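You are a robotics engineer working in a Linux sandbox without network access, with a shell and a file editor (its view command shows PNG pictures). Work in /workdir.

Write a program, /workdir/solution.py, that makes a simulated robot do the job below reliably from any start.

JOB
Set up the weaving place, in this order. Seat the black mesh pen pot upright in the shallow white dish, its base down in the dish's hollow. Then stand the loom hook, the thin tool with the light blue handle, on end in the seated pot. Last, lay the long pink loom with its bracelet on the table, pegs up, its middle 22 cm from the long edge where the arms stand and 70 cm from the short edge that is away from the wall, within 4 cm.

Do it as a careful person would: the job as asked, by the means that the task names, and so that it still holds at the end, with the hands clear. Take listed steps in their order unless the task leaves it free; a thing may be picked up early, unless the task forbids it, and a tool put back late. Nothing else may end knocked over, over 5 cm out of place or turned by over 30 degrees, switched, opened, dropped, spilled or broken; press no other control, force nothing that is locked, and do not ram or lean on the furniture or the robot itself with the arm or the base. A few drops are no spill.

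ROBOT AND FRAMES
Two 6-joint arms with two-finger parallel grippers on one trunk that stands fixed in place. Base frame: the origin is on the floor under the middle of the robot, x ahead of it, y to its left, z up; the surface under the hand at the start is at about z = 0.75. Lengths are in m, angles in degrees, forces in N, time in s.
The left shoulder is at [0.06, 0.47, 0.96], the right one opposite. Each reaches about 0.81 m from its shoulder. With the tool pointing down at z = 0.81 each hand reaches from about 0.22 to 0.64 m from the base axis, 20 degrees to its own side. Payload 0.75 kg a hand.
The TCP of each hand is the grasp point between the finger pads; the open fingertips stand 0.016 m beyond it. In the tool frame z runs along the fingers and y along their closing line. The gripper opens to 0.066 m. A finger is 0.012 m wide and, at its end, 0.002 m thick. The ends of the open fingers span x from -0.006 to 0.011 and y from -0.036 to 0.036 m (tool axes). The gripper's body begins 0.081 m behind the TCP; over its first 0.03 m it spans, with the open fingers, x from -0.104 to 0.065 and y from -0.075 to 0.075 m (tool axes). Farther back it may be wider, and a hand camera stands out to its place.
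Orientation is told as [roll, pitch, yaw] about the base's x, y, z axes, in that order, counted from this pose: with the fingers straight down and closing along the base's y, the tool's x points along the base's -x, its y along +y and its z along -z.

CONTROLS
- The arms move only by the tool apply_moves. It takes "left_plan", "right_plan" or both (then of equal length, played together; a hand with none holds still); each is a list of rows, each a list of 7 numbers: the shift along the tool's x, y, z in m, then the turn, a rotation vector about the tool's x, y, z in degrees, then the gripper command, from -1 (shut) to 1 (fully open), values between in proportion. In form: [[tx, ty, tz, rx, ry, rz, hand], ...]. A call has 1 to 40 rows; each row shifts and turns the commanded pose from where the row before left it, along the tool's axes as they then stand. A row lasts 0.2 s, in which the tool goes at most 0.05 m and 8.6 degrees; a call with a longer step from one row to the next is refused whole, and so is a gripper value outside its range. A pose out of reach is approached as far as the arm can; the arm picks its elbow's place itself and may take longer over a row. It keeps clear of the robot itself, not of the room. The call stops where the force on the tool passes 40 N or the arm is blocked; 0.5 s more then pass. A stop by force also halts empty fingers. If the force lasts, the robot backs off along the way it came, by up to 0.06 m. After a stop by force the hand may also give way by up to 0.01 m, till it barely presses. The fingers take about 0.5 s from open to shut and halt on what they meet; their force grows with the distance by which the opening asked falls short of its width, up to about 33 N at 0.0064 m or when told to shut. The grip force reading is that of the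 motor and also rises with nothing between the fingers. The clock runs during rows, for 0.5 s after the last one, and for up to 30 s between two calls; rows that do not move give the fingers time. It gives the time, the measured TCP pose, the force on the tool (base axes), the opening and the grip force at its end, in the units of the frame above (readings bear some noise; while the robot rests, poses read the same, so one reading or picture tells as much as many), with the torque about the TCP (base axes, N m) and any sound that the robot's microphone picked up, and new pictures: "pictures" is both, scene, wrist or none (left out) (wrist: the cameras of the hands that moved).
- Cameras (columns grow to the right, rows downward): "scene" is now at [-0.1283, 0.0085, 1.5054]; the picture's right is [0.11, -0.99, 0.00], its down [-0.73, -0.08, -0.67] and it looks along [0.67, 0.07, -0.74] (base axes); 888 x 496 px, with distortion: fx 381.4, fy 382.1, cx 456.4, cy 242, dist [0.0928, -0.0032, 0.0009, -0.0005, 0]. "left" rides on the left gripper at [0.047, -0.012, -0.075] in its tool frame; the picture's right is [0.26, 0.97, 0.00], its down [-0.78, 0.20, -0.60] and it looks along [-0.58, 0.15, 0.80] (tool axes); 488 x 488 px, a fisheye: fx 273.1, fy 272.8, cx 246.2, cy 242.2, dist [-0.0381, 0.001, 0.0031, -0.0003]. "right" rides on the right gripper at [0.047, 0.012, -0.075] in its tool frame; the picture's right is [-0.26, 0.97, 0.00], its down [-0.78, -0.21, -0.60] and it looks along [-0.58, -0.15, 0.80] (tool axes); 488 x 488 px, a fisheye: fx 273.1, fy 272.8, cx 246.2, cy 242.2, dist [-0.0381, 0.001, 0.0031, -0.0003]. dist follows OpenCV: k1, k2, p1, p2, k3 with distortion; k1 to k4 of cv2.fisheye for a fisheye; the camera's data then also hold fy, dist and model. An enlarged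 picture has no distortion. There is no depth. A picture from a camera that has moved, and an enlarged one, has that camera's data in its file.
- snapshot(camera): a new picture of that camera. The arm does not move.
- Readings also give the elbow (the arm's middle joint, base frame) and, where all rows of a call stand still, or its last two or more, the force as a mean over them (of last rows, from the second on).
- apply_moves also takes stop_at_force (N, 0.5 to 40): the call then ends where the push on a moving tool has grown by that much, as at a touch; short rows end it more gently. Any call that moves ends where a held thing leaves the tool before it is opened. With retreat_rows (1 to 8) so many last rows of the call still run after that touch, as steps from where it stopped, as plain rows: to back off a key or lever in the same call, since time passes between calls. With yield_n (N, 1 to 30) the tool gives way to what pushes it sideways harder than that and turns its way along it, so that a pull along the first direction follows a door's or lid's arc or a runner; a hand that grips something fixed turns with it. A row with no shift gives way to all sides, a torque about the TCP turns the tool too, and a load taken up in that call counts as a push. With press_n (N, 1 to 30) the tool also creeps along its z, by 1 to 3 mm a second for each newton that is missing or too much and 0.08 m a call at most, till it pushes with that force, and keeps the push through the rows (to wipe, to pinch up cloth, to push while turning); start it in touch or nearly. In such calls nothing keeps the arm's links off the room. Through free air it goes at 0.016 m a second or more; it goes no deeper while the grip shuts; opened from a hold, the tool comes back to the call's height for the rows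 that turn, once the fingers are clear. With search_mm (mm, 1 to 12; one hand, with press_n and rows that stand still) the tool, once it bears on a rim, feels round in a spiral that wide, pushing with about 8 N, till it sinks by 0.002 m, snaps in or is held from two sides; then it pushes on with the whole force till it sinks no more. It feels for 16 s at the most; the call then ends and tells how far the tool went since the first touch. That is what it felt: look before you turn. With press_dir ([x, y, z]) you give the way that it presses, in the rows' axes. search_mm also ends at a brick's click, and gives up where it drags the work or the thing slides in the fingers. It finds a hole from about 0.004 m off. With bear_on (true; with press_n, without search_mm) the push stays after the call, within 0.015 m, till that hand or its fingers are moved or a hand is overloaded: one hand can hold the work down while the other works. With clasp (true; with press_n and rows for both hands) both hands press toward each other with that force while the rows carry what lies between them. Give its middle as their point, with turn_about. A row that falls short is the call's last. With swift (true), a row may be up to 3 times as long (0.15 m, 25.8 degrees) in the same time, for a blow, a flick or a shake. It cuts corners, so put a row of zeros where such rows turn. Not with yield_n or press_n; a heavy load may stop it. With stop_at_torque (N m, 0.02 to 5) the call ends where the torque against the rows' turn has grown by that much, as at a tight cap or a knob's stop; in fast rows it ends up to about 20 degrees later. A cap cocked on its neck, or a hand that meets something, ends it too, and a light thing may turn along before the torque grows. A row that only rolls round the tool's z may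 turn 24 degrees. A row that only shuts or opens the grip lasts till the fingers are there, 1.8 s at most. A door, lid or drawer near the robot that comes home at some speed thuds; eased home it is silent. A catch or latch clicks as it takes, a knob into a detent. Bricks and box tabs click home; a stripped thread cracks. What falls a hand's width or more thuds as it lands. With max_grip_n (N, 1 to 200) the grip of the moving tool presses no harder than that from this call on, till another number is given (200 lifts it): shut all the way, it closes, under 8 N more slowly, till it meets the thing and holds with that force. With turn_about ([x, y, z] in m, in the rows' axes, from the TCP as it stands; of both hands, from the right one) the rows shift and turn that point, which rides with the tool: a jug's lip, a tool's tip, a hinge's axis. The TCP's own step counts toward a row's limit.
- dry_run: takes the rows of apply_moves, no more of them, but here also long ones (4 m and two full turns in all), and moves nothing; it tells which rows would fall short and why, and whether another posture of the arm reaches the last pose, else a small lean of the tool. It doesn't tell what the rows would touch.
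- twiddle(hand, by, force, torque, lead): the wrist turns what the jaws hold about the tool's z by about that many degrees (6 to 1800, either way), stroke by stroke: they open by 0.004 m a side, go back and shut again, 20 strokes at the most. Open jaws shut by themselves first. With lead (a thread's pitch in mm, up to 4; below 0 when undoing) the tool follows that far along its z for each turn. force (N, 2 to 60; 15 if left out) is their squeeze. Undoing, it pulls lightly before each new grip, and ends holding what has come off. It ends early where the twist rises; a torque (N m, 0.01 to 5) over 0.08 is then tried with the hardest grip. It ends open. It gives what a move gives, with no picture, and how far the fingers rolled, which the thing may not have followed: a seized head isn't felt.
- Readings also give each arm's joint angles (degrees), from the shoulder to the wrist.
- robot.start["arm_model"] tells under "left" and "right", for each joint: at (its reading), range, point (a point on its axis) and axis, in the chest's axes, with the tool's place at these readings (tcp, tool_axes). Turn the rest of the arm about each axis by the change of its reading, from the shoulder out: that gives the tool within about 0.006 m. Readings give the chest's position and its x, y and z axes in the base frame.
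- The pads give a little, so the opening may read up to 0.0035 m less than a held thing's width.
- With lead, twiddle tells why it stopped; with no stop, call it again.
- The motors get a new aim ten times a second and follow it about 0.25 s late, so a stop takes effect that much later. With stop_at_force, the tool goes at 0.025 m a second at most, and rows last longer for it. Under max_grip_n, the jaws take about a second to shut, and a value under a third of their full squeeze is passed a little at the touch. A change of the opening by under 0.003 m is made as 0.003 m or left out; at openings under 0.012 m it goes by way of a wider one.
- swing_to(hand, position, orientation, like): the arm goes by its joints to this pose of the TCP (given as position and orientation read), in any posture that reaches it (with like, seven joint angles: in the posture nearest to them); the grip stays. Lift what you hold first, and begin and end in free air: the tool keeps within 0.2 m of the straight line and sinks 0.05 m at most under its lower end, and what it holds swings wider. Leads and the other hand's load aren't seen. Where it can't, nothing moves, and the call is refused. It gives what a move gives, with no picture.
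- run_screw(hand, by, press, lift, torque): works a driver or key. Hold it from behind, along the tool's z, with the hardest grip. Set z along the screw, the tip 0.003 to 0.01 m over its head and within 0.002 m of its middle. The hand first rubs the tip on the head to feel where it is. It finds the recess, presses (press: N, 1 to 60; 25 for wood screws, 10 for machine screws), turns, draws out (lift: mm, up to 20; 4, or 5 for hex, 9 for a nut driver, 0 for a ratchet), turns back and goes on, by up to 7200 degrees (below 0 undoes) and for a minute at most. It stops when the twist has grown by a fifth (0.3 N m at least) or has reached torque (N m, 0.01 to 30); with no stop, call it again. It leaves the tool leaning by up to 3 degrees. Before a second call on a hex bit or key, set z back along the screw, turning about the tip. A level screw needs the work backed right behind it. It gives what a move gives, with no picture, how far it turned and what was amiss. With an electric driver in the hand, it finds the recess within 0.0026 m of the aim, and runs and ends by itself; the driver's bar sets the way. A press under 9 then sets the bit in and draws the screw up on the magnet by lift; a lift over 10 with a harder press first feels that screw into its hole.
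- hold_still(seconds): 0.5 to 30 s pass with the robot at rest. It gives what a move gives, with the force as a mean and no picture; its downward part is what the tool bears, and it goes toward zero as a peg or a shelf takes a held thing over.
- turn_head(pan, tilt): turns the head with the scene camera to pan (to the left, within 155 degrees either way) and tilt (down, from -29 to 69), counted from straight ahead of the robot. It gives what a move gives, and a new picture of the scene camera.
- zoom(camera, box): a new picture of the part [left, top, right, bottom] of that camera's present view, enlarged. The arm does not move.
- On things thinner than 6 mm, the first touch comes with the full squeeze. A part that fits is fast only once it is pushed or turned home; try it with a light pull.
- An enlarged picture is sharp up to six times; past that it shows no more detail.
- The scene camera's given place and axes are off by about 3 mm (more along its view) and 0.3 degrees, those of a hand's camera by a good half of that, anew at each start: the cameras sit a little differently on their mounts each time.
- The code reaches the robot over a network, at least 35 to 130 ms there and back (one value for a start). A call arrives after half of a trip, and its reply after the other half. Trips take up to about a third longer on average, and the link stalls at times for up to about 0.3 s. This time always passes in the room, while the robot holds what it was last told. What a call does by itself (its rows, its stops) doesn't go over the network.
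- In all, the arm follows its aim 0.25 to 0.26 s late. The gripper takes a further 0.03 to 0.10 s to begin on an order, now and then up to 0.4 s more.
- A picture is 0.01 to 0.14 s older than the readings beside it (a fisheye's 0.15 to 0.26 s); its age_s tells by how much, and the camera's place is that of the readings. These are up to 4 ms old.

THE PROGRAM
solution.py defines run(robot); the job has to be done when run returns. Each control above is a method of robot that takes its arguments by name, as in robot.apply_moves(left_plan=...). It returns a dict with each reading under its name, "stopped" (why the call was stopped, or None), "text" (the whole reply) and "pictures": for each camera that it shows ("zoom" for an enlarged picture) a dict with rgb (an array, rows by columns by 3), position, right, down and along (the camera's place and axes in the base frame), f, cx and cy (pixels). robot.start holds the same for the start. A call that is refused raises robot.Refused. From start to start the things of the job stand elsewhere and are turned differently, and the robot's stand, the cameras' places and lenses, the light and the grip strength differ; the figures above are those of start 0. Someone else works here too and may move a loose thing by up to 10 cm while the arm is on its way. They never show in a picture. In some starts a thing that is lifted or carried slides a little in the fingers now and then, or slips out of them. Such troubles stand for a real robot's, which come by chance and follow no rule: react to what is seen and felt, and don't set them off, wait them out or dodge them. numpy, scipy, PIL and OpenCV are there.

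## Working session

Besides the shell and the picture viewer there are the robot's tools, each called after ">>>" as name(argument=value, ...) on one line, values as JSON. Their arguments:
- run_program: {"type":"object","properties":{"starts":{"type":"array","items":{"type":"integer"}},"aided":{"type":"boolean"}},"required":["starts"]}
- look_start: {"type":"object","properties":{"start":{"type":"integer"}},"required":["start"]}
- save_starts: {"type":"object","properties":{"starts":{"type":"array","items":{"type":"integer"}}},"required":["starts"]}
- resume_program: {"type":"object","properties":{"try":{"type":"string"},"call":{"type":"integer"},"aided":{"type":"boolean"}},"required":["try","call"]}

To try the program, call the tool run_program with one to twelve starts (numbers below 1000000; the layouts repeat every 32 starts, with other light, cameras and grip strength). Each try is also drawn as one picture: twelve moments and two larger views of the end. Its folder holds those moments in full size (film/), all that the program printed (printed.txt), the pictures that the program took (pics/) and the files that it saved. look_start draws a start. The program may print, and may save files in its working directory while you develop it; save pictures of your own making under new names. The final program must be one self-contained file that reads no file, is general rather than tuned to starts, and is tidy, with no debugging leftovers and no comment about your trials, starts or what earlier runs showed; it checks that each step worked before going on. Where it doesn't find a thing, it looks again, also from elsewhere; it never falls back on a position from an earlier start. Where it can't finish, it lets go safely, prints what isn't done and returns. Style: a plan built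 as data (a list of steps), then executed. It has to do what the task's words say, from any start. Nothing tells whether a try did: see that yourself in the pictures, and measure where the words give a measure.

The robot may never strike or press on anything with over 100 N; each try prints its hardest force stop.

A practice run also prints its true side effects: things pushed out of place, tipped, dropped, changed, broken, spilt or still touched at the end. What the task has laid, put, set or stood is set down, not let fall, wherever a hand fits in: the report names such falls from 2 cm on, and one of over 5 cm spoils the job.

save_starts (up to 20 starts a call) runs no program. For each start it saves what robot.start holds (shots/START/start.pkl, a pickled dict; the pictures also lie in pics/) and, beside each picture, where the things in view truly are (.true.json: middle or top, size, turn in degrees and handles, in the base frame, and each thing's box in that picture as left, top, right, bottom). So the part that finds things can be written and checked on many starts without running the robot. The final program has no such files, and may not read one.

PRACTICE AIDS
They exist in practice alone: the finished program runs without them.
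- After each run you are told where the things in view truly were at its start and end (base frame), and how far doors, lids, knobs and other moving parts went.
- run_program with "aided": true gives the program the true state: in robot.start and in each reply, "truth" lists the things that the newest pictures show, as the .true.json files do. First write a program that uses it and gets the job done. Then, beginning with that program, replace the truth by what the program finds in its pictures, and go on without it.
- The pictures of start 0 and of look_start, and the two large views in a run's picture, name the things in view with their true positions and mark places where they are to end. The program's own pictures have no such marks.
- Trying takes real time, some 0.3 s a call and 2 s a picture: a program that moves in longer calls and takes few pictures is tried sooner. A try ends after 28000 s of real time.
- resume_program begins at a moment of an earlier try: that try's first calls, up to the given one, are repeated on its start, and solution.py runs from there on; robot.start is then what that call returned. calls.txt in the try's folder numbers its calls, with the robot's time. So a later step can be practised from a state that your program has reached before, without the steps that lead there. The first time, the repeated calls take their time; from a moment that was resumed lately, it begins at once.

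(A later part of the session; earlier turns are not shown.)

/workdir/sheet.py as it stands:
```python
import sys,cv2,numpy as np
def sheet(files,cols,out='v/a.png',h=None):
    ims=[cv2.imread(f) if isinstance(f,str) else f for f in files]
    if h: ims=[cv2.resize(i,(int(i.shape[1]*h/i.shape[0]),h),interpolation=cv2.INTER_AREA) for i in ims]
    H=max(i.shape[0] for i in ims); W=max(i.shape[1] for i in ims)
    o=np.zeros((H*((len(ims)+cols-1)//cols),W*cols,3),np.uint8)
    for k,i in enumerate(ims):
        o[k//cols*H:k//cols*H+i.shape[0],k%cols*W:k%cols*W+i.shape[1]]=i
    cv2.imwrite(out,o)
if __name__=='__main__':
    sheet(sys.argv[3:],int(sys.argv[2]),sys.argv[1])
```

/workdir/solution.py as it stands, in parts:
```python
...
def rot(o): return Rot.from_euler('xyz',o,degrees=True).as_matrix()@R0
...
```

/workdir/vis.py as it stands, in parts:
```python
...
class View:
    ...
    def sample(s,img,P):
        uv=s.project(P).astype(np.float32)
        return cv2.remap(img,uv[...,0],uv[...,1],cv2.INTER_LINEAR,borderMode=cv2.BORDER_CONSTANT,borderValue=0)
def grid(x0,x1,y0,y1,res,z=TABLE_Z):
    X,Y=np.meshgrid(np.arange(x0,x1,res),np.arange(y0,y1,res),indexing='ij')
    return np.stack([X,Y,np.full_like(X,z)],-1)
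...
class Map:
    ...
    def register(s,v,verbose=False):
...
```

>>> run_program(starts=[0])

```text
start 0: the program ran to its end; ended at 97 s after 60 calls; force stops 0; side effects: none; picture: runs/005_start0/film.png
truly, at the start (base frame, m): pen pot middle [0.542, -0.006, 0.799], turned -21.0 degrees; dish top [0.36, 0.025, 0.758], turned -90.0 degrees; loom hook middle [0.328, -0.369, 0.756], turned -74.0 degrees; pot top [0.542, -0.006, 0.754], turned -21.0 degrees; pink peg loom middle [0.37, -0.118, 0.765], turned -27.0 degrees; craft table top [0.58, -0.19, 0.75], turned -90.0 degrees; starburst bracelet middle [0.37, -0.12, 0.774], turned -27.0 degrees; loom band middle [0.421, -0.256, 0.764], turned -101.0 degrees; loom band middle [0.413, -0.26, 0.761], turned -88.0 degrees; loom band middle [0.446, -0.246, 0.757], turned -81.0 degrees; loom band middle [0.444, -0.25, 0.758], turned -80.0 degrees; loom band middle [0.425, -0.292, 0.754], turned -81.0 degrees; loom band middle [0.453, -0.283, 0.754], turned -80.0 degrees; loom band middle [0.463, -0.278, 0.753], turned -81.0 degrees; clear bead box middle [0.475, -0.295, 0.76], turned -80.0 degrees; rubber band middle [0.325, 0.102, 0.751]
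truly, at the end (base frame, m): pen pot middle [0.542, -0.006, 0.799], turned -21.0 degrees; dish top [0.36, 0.025, 0.758], turned -90.0 degrees; loom hook middle [0.328, -0.369, 0.756], turned -74.0 degrees; pot top [0.542, -0.006, 0.754], turned -21.0 degrees; pink peg loom middle [0.37, -0.118, 0.765], turned -27.0 degrees; craft table top [0.58, -0.19, 0.75], turned -90.0 degrees; count key middle [0.434, 0.148, 0.78], slid to -0.0 (shut 0.0, open 0.002); clear key middle [0.436, 0.18, 0.78], slid to -0.0 (shut 0.0, open 0.002); band counter middle [0.42, 0.16, 0.764], turned 90.0 degrees; rubber band middle [0.354, 0.102, 0.751]; rubber band middle [0.354, 0.124, 0.751]; bead dish middle [0.36, 0.025, 0.762], turned -90.0 degrees; rubber band middle [0.353, 0.145, 0.751]; red lid middle [0.54, 0.3, 0.813], turned -90.0 degrees; rubber band middle [0.353, 0.169, 0.751]; rubber band middle [0.382, 0.213, 0.751]
truly, parts that move: count key slides from 0 (shut) to 2 (open) mm: -0 at the start, -0 to -0 on the way, -0 at the end; clear key slides from 0 (shut) to 2 (open) mm: -0 at the start, -0 to -0 on the way, -0 at the end
3 -0.5  0.1 -0.5  0. ] fkerr [ 0.3 -0.3  0.1] None 
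go [-3.  0.  0.  0.  0.  0.] 76.2 q [-43.   25.5  87.3  -0.1  33.   -0. ] off [-0.1 -0.3 -0.5  0.1  0.   0. ] fkerr [ 0.3 -0.6  0.3] None 
go [3. 0. 0. 0. 0. 0.] 77.4 q [-40.2  25.6  87.3  -0.1  33.    0.3] off [ 0.1 -0.4 -0.5  0.1  0.  -0.3] fkerr [ 0.1 -0.6 -0.6] None 
go [0. 3. 0. 0. 0. 0.] 78.6 q [-39.9  28.6  87.3   0.1  33.1   0.1] off [-0.2 -0.4 -0.5 -0.1 -0.1 -0.1] fkerr [ 0.2 -0.2 -0.3] None 
go [ 0. -3.  0.  0.  0.  0.] 79.9 q [-39.9  28.   87.2   0.1  33.1  -0. ] off [-0.2 -2.8 -0.4 -0.1 -0.1  0. ] fkerr [ 0.5 -0.3 -0.4] None 
go [ 0. -3.  0.  0.  0.  0.] 81.1 q [-40.   25.1  87.1   0.2  33.5  -0.3] off [-0.1 -2.9 -0.3 -0.2 -0.5  0.3] fkerr [ 0.1 -0.6 -0.3] None 
go [0. 3. 0. 0. 0. 0.] 82.3 q [-40.   25.3  87.1   0.1  33.4  -0.1] off [-0.1 -0.1 -0.3 -0.1 -0.4  0.1] fkerr [ 0.3  0.1 -0.4] None 
go [0. 0. 3. 0. 0. 0.] 83.7 q [-40.1  25.6  89.8   0.5  33.   -0.4] off [ 0.  -0.4 -0.  -0.5  0.   0.4] fkerr [ 0.  -0.3 -0.6] None 
go [ 0.  0. -3.  0.  0.  0.] 84.9 q [-40.1  25.7  87.3  -0.   33.2   0.2] off [ 0.  -0.5 -0.5  0.  -0.2 -0.2] fkerr [ 0.4 -0.3 -0.1] None 
go [ 0.  0. -3.  0.  0.  0.] 86.1 q [-40.1  25.9  83.9   0.1  33.6   0.2] off [ 0.  -0.7 -0.1 -0.1 -0.6 -0.2] fkerr [ 0.2  0.2 -0.5] None 
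go [0. 0. 3. 0. 0. 0.] 87.4 q [-40.1  25.9  86.2  -0.2  33.4   0.3] off [ 0.  -0.7  0.6  0.2 -0.4 -0.3] fkerr [ 0.7 -0.1  0.1] None 
go [0. 0. 0. 0. 3. 0.] 88.6 q [-40.1  26.   86.5  -0.1  35.7   0.3] off [ 0.  -0.8  0.3  0.1  0.3 -0.3] fkerr [ 0.4 -0.2 -0.3] None 
go [ 0.  0.  0.  0. -3.  0.] 89.8 q [-40.1  26.   86.6   0.4  33.2  -0.4] off [ 0.  -0.8  0.2 -0.4 -0.2  0.4] fkerr [ 0.2 -0.1 -0.9] None 
go [ 0.  0.  0.  0. -3.  0.] 91.1 q [-40.1  26.   86.6  -0.   30.5  -0.2] off [ 0.  -0.8  0.2  0.  -0.5  0.2] fkerr [ 0.3 -0.  -0.5] None 
go [0. 0. 0. 0. 3. 0.] 92.3 q [-40.1  26.   86.7   0.1  33.1  -0.3] off [ 0.  -0.8  0.1 -0.1 -0.1  0.3] fkerr [ 0.2 -0.2 -0.3] None 
go [0. 0. 0. 0. 0. 3.] 93.5 q [-40.1  26.   86.7  -0.   33.1   2.6] off [ 0.  -0.8  0.1  0.  -0.1  0.4] fkerr [ 0.4 -0.2  0. ] None 
go [ 0.  0.  0.  0.  0. -3.] 94.8 q [-40.1  26.   86.7   0.1  33.1   0.3] off [ 0.  -0.8  0.1 -0.1 -0.1 -0.3] fkerr [ 0.6 -0.3  0.2] None 
go [ 0.  0.  0.  0.  0. -3.] 96.0 q [-40.1  26.   86.7  -0.1  33.4  -2.5] off [ 0.  -0.8  0.1  0.1 -0.4 -0.5] fkerr [ 0.3 -0.5  0.1] None 
go [0. 0. 0. 0. 0. 3.] 97.2 q [-40.1  26.   86.7   0.2  33.4  -0.4] off [ 0.  -0.8  0.1 -0.2 -0.4  0.4] fkerr [ 0.2 -0.5  0.3] None
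```

```bash
cd /workdir; sed 's/fkerr.*\] None//' runs/005_start0/printed.txt | grep -v '^left\|^right_\|^chest\|^head' | head -42 | cut -c1-170; cat > t2.py <<'EOF'
import pickle,time,sys
from vis import *
from solution import *
L=pickle.load(open('runs/005_start0/log.pkl','rb'))
M=Map([View(x[1]['pictures']['zoom']) for x in L if x[0]=='map']+[View(x[1]['pictures']['scene']) for x in L if x[0]=='head'])
for t,r,h,Qc in L:
    if h and h in r.get('pictures',{}):
        v=View(r['pictures'][h]); p=np.array(r[h+'_position']); R=rot(r[h+'_orientation'])
        mp=R.T@(v.pos-p); mR=R.T@v.R
        n=M.register(v)
        if not n: print(t,'fail'); continue
        Rt=v.R@mR.T; pt=v.pos-Rt@mp
        print(h[0],t,n,'tcp err',(1000*(pt-p)).round(1),'rot(tool)',np.degrees(Rot.from_matrix(R.T@Rt).as_rotvec()).round(1))
EOF
sed -i "s/axis=-1)>0\.[0-9]*)/axis=-1)>0.45)/" vis.py; python3 t2.py
```

```text
swing 2.0 q [ -0.3 -21.1 114.3  -0.   88.2  -0.3] off [ 0.3 -1.5  0.2  0.  -0.2  0.3]  
time: 2.0
swing 3.6 q [  0.3 -21.  108.4   0.1  93.5   0.2] off [-0.3 -1.5  0.3 -0.1  0.3 -0.2]  
go [ 42.   32.4 -16.1   0.  -16.3   0. ] 8.9 q [41.9 10.  93.3 -0.1 77.7  0.1] off [ 0.1 -0.1 -0.6  0.1 -0.3 -0.1]  
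go [ -3.5  -2.   17.4   0.  -35.5   0. ] 11.7 q [ 38.7   9.9 109.6  -0.2  42.6   0.2] off [-0.2 -1.9  0.5  0.2 -0.6 -0.2]  
go [3. 0. 0. 0. 0. 0.] 13.0 q [ 41.1   9.9 109.8   0.1  42.2  -0.4] off [ 0.4 -1.9  0.3 -0.1 -0.2  0.4]  
go [-3.  0.  0.  0.  0.  0.] 14.2 q [ 38.5   9.9 110.    0.2  42.2  -0.5] off [-0.  -1.9  0.1 -0.2 -0.2  0.5]  
go [-3.  0.  0.  0.  0.  0.] 15.4 q [ 35.7   9.8 110.    0.   42.5  -0.2] off [-0.2 -1.8  0.1  0.  -0.5  0.2]  
go [3. 0. 0. 0. 0. 0.] 16.7 q [ 38.3   9.8 110.    0.2  42.4  -0.1] off [ 0.2 -1.8  0.1 -0.2 -0.4  0.1]  
go [0. 3. 0. 0. 0. 0.] 17.9 q [ 38.4  11.  110.    0.   42.1  -0.1] off [ 0.1 -0.   0.1  0.  -0.1  0.1]  
go [ 0. -3.  0.  0.  0.  0.] 19.1 q [ 38.4  10.2 110.1   0.   42.1   0. ] off [ 0.1 -2.2 -0.   0.  -0.1  0. ]  
go [ 0. -3.  0.  0.  0.  0.] 20.3 q [ 38.4   7.1 110.1  -0.2  42.2   0.2] off [ 0.1 -2.1 -0.   0.2 -0.2 -0.2]  
go [0. 3. 0. 0. 0. 0.] 21.6 q [ 38.4   8.2 110.1  -0.2  42.    0.3] off [ 0.1 -0.2 -0.   0.2 -0.  -0.3]  
go [0. 0. 3. 0. 0. 0.] 22.8 q [ 38.4   8.2 113.1   0.   42.   -0.3] off [ 0.1 -0.2 -0.   0.  -0.   0.3]  
go [ 0.  0. -3.  0.  0.  0.] 24.0 q [ 38.4   8.3 110.8   0.1  42.1  -0.4] off [ 0.1 -0.3 -0.7 -0.1 -0.1  0.4]  
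go [ 0.  0. -3.  0.  0.  0.] 25.3 q [ 38.4   8.3 107.7   0.1  42.2  -0.4] off [ 0.1 -0.3 -0.6 -0.1 -0.2  0.4]  
go [0. 0. 3. 0. 0. 0.] 26.5 q [ 38.4   8.3 110.2   0.2  42.2  -0.4] off [ 0.1 -0.3 -0.1 -0.2 -0.2  0.4]  
go [0. 0. 0. 3. 0. 0.] 27.7 q [ 38.4   8.3 110.2   2.6  42.2   0.1] off [ 0.1 -0.3 -0.1  0.4 -0.2 -0.1]  
go [ 0.  0.  0. -3.  0.  0.] 28.9 q [ 38.4   8.3 110.2   0.2  42.3  -0.2] off [ 0.1 -0.3 -0.1 -0.2 -0.3  0.2]  
go [ 0.  0.  0. -3.  0.  0.] 30.2 q [ 38.4   8.3 110.2  -3.   42.3   0.1] off [ 0.1 -0.3 -0.1  0.  -0.3 -0.1]  
go [0. 0. 0. 3. 0. 0.] 31.4 q [ 38.4   8.3 110.2  -0.1  42.3  -0.2] off [ 0.1 -0.3 -0.1  0.1 -0.3  0.2]  
go [0. 0. 0. 0. 3. 0.] 32.6 q [ 38.4   8.3 110.2  -0.1  45.    0. ] off [ 0.1 -0.3 -0.1  0.1 -0.   0. ]  
go [ 0.  0.  0.  0. -3.  0.] 33.8 q [ 38.4   8.4 110.2  -0.2  42.7   0.1] off [ 0.1 -0.4 -0.1  0.2 -0.7 -0.1]  
go [ 0.  0.  0.  0. -3.  0.] 35.1 q [ 38.4   8.4 110.2  -0.2  39.7   0.2] off [ 0.1 -0.4 -0.1  0.2 -0.7 -0.2]  
go [0. 0. 0. 0. 3. 0.] 36.3 q [ 38.4   8.4 110.2   0.1  42.1   0.1] off [ 0.1 -0.4 -0.1 -0.1 -0.1 -0.1]  
go [0. 0. 0. 0. 0. 3.] 37.6 q [ 38.5   8.4 110.2  -0.1  42.2   2.9] off [-0.  -0.4 -0.1  0.1 -0.2  0.1]  
go [ 0.  0.  0.  0.  0. -3.] 38.8 q [ 38.5   8.4 110.2  -0.1  42.2   0.3] off [-0.  -0.4 -0.1  0.1 -0.2 -0.3]  
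go [ 0.  0.  0.  0.  0. -3.] 40.0 q [ 38.5   8.4 110.2   0.   42.2  -3. ] off [-0.  -0.4 -0.1  0.  -0.2  0. ]  
go [0. 0. 0. 0. 0. 3.] 41.3 q [ 38.5   8.4 110.2   0.   42.2  -0.3] off [-0.  -0.4 -0.1  0.  -0.2  0.3]  
go [ 8.4 -8.2  1.2  0.  -2.9  0. ] 42.9 q [ 46.7   2.1 110.6  -0.2  39.9   0.2] off [ 0.1 -2.4  0.6  0.2 -0.8 -0.2]  
go [  4.1  13.1  25.6   0.  -98.8   0. ] 48.7 q [ 50.9  13.  136.6   0.  -58.9   0. ] off [ 0.1 -0.1  0.3  0.  -0.8  0. ]  
go [  6.5  14.4 -18.    0.    3.6  12. ] 50.9 q [ 57.2  27.3 119.6  -0.2 -55.8  11.8] off [ 0.2 -0.  -0.7  0.2 -0.4  0.2]  
go [ -6.5 -14.4  18.    0.   -3.6 -12. ] 53.3 q [ 51.1  15.  136.7   0.  -59.3   0.3] off [-0.1 -2.1  0.2  0.  -0.4 -0.3]  
go [ -4.1   3.7 -53.7   0.  140.    0. ] 61.0 q [47.1 17.  83.5  0.  80.3  0.1] off [-0.3 -0.5 -0.3  0.  -0.  -0.1]  
swing 64.5 q [ 46.9   5.7 143.9  -0.2 -57.3  -0.1] off [-0.1 -1.7  0.3  0.2 -0.9  0.1]  
swing 68.2 q [  0.2 -21.1 109.6   0.   93.4   0. ] off [-0.2 -1.4 -0.9  0.   0.4  0. ]  
go [-40.1  47.8 -27.8   0.  -55.    0. ] 72.5 q [-40.   25.5  87.4   0.1  33.7   0.2] off [-0.1 -0.3 -0.6 -0.1 -0.7 -0.2]  
go [3. 0. 0. 0. 0. 0.] 73.7 q [-37.2  25.5  87.3   0.2  33.7  -0.1] off [ 0.1 -0.3 -0.5 -0.2 -0.7  0.1]  
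go [-3.  0.  0.  0.  0.  0.] 74.9 q [-39.9  25.5  87.3  -0.1  33.5  -0. ] off [-0.2 -0.3 -0.5  0.1 -0.5  0. ]  
go [-3.  0.  0.  0.  0.  0.] 76.2 q [-43.   25.5  87.3  -0.1  33.   -0. ] off [-0.1 -0.3 -0.5  0.1  0.   0. ]  
r go [ -3.5  -2.   17.4   0.  -35.5   0. ] 170 tcp err [-1.4 -0.5  3.6] rot(tool) [-1.8  0.2  3.9]
r go [3. 0. 0. 0. 0. 0.] 160 tcp err [-1.2 -0.5  4. ] rot(tool) [-1.8  0.2  3.9]
r go [-3.  0.  0.  0.  0.  0.] 172 tcp err [-1.3 -0.5  3.5] rot(tool) [-1.8  0.2  3.9]
r go [-3.  0.  0.  0.  0.  0.] 180 tcp err [-1.5 -0.5  3.4] rot(tool) [-1.7  0.2  3.9]
r go [3. 0. 0. 0. 0. 0.] 177 tcp err [-1.4 -0.3  3.5] rot(tool) [-1.7  0.2  3.9]
r go [0. 3. 0. 0. 0. 0.] 166 tcp err [-1.3 -0.1  3.8] rot(tool) [-1.7  0.2  4. ]
r go [ 0. -3.  0.  0.  0.  0.] 168 tcp err [-1.2 -0.4  3.6] rot(tool) [-1.8  0.2  3.9]
r go [ 0. -3.  0.  0.  0.  0.] 175 tcp err [-1.5 -0.7  3.4] rot(tool) [-1.7  0.2  3.9]
r go [0. 3. 0. 0. 0. 0.] 171 tcp err [-1.6 -0.4  3.5] rot(tool) [-1.7  0.2  3.9]
r go [0. 0. 3. 0. 0. 0.] 180 tcp err [-1.2 -0.2  3.6] rot(tool) [-1.8  0.2  3.9]
r go [ 0.  0. -3.  0.  0.  0.] 171 tcp err [-1.3 -0.4  3.5] rot(tool) [-1.7  0.2  3.9]
r go [ 0.  0. -3.  0.  0.  0.] 157 tcp err [-1.6 -1.   3.2] rot(tool) [-1.7  0.1  3.9]
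r go [0. 0. 3. 0. 0. 0.] 175 tcp err [-1.3 -0.6  3.4] rot(tool) [-1.7  0.2  3.9]
r go [0. 0. 0. 0. 3. 0.] 186 tcp err [-1.6 -0.1  3.6] rot(tool) [-1.9  0.2  3.8]
r go [ 0.  0.  0.  0. -3.  0.] 172 tcp err [-1.8 -0.6  3.5] rot(tool) [-1.7  0.3  3.9]
r go [ 0.  0.  0.  0. -3.  0.] 160 tcp err [-1.6 -1.   3. ] rot(tool) [-1.6  0.2  4. ]
r go [0. 0. 0. 0. 3. 0.] 171 tcp err [-1.4 -0.7  3.4] rot(tool) [-1.7  0.2  3.9]
r go [0. 0. 0. 0. 0. 3.] 180 tcp err [-1.4 -0.4  3.6] rot(tool) [-1.7  0.3  3.9]
r go [ 0.  0.  0.  0.  0. -3.] 171 tcp err [-1.4 -0.7  3.6] rot(tool) [-1.7  0.2  3.9]
r go [ 0.  0.  0.  0.  0. -3.] 168 tcp err [-1.3 -0.6  3.3] rot(tool) [-1.7  0.1  3.9]
r go [0. 0. 0. 0. 0. 3.] 173 tcp err [-1.3 -0.6  3.5] rot(tool) [-1.7  0.2  3.9]
go [  6.5  14.4 -18.    0.    3.6  12. ] fail
l go [-40.1  47.8 -27.8   0.  -55.    0. ] 208 tcp err [-0.4  3.2  2.2] rot(tool) [-0.1 -0.6 -1.1]
l go [3. 0. 0. 0. 0. 0.] 215 tcp err [-0.4  3.3  2.2] rot(tool) [-0.1 -0.6 -1.1]
l go [-3.  0.  0.  0.  0.  0.] 203 tcp err [-0.2  3.3  2.1] rot(tool) [-0.1 -0.6 -1.1]
l go [-3.  0.  0.  0.  0.  0.] 213 tcp err [-0.3  2.8  2.5] rot(tool) [-0.2 -0.5 -1.1]
l go [3. 0. 0. 0. 0. 0.] 213 tcp err [-0.5  2.9  2.4] rot(tool) [-0.1 -0.5 -1. ]
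l go [0. 3. 0. 0. 0. 0.] 217 tcp err [-0.2  3.   2.3] rot(tool) [-0.1 -0.6 -1.1]
l go [ 0. -3.  0.  0.  0.  0.] 219 tcp err [-0.2  3.   2. ] rot(tool) [-0.1 -0.6 -1.1]
l go [ 0. -3.  0.  0.  0.  0.] 214 tcp err [-0.6  3.   2. ] rot(tool) [-0.1 -0.6 -1. ]
l go [0. 3. 0. 0. 0. 0.] 208 tcp err [-0.3  3.2  2.2] rot(tool) [-0.1 -0.6 -1.1]
l go [0. 0. 3. 0. 0. 0.] 233 tcp err [-0.2  2.9  2.5] rot(tool) [-0.2 -0.6 -1.1]
l go [ 0.  0. -3.  0.  0.  0.] 208 tcp err [-0.   3.6  2. ] rot(tool) [-0.3 -0.6 -1.2]
l go [ 0.  0. -3.  0.  0.  0.] 194 tcp err [-0.6  3.3  2.2] rot(tool) [-0.1 -0.5 -1.1]
l go [0. 0. 3. 0. 0. 0.] 210 tcp err [-0.3  3.2  2.3] rot(tool) [-0.1 -0.6 -1.1]
l go [0. 0. 0. 0. 3. 0.] 224 tcp err [-0.3  3.   2.4] rot(tool) [-0.1 -0.6 -1.1]
l go [ 0.  0.  0.  0. -3.  0.] 209 tcp err [-0.5  3.   2.5] rot(tool) [-0.1 -0.5 -1.1]
l go [ 0.  0.  0.  0. -3.  0.] 195 tcp err [-0.7  3.   2.4] rot(tool) [-0.1 -0.5 -1.1]
l go [0. 0. 0. 0. 3. 0.] 214 tcp err [-0.3  2.8  2.4] rot(tool) [-0.1 -0.6 -1.1]
l go [0. 0. 0. 0. 0. 3.] 205 tcp err [-0.3  3.1  2.3] rot(tool) [-0.1 -0.5 -1.1]
l go [ 0.  0.  0.  0.  0. -3.] 215 tcp err [-0.4  2.9  2.2] rot(tool) [-0.1 -0.5 -1.1]
l go [ 0.  0.  0.  0.  0. -3.] 218 tcp err [-0.5  3.   2.1] rot(tool) [-0.1 -0.6 -1.1]
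l go [0. 0. 0. 0. 0. 3.] 207 tcp err [-0.5  3.1  2.4] rot(tool) [-0.1 -0.6 -1.1]
```

```bash
cd /workdir; cat > t3.py <<'EOF'
import pickle
from vis import *
from sheet import sheet
ims=[];ws=[]
for i in range(32):
    s=pickle.load(open(f'shots/{i}/start.pkl','rb'))
    v=View(s['pictures']['scene']); P=grid(0.2,0.8,-0.6,0.75,0.003)
    im=v.sample(v.rgb,P)[::-1,::-1,::-1].copy(); cv2.putText(im,str(i),(3,20),0,0.7,(0,255,0),2); ims.append(im)
    out=[]
    for c in ('scene','left','right'):
        v=View(s['pictures'][c]); im=v.sample(v.rgb,grid(0.42,0.55,-0.15,0.1,0.002)).reshape(-1,3)
        hsv=cv2.cvtColor(im[None],cv2.COLOR_RGB2HSV)[0]; m=(hsv[:,0]<25)&(hsv[:,1]>110)&(hsv[:,2]>60)
        out.append(np.median(hsv[m],0) if m.sum()>50 else None)
    print(i,*out)
    if i<18: ws.append(cv2.resize(s['pictures']['right']['rgb'][:,:,::-1],(300,300),interpolation=cv2.INTER_AREA))
sheet(ims,4,'v/a.png'); sheet(ws,6,'v/b.png')
EOF
python3 t3.py
```

```text
0 [ 15. 203. 208.] [ 15. 200. 188.] [ 15. 199. 205.]
1 [ 16. 205. 200.] [ 15. 200. 222.] [ 15. 202. 223.]
2 [ 15. 202. 167.] [ 15.  197.  178.5] [ 16. 196. 177.]
3 [ 15. 201. 195.] [ 16. 192. 184.] [ 15. 199. 171.]
4 [ 16. 200. 209.] None [ 16. 201. 216.]
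5 [ 15. 204. 203.] None [ 15. 199. 201.]
6 [ 16. 200. 228.] [ 16. 190. 234.] [ 16. 192. 189.]
7 [ 15. 203. 203.] [ 15. 200. 209.] [ 15. 199. 208.]
8 [ 16. 191. 214.] None [ 15. 190. 199.]
9 [ 15. 198. 196.] [ 15. 193. 164.] [ 15. 200. 185.]
10 [ 16. 195. 193.] None [ 15. 196. 205.]
11 [ 16. 195. 231.] None [ 16. 187. 213.]
12 [ 15. 205. 180.] [ 16. 200. 167.] [ 15. 198. 217.]
13 [ 16. 201. 215.] [ 16. 199. 196.] [ 15. 197. 232.]
14 [ 16. 197. 193.] [ 16. 197. 174.] [ 16. 194. 149.]
15 [ 15. 206. 198.] [ 15. 203. 180.] [ 16. 203. 180.]
16 [ 15. 198. 170.] [ 14. 198. 161.] [ 15. 192. 184.]
17 [ 16. 195. 168.] [ 15. 197. 164.] [ 15. 198. 164.]
18 [ 16. 199. 231.] [ 16. 190. 196.] [ 16. 196. 196.]
19 [ 16. 188. 190.] [ 15. 189. 209.] [ 15. 194. 188.]
20 [ 15. 199. 162.] [ 15. 192. 151.] [ 15. 196. 204.]
21 [ 17. 197. 179.] None [ 16. 194. 184.]
22 [ 16. 197. 224.] [ 16. 190. 234.] [ 16. 188. 219.]
23 [ 16. 204. 151.] [ 16. 192. 189.] [ 15. 198. 190.]
24 [ 15. 204. 249.] [ 16. 192. 204.] [ 15. 201. 205.]
25 [ 16. 188. 235.] [ 16. 186. 228.] [ 15. 195. 211.]
26 [ 15. 206. 171.] [ 15. 199. 194.] [ 15. 201. 155.]
27 [ 16. 197. 217.] [ 16. 185. 227.] [ 15. 193. 229.]
28 [ 15. 193. 202.] [ 15. 192. 195.] [ 15. 192. 175.]
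29 [ 16. 207. 104.] [ 15.  196.  169.5] [ 15. 192. 237.]
30 [ 16. 198. 225.] None [ 15. 194. 223.]
31 [ 17. 193. 155.] [ 14. 196. 184.] [ 17. 185. 181.]
```

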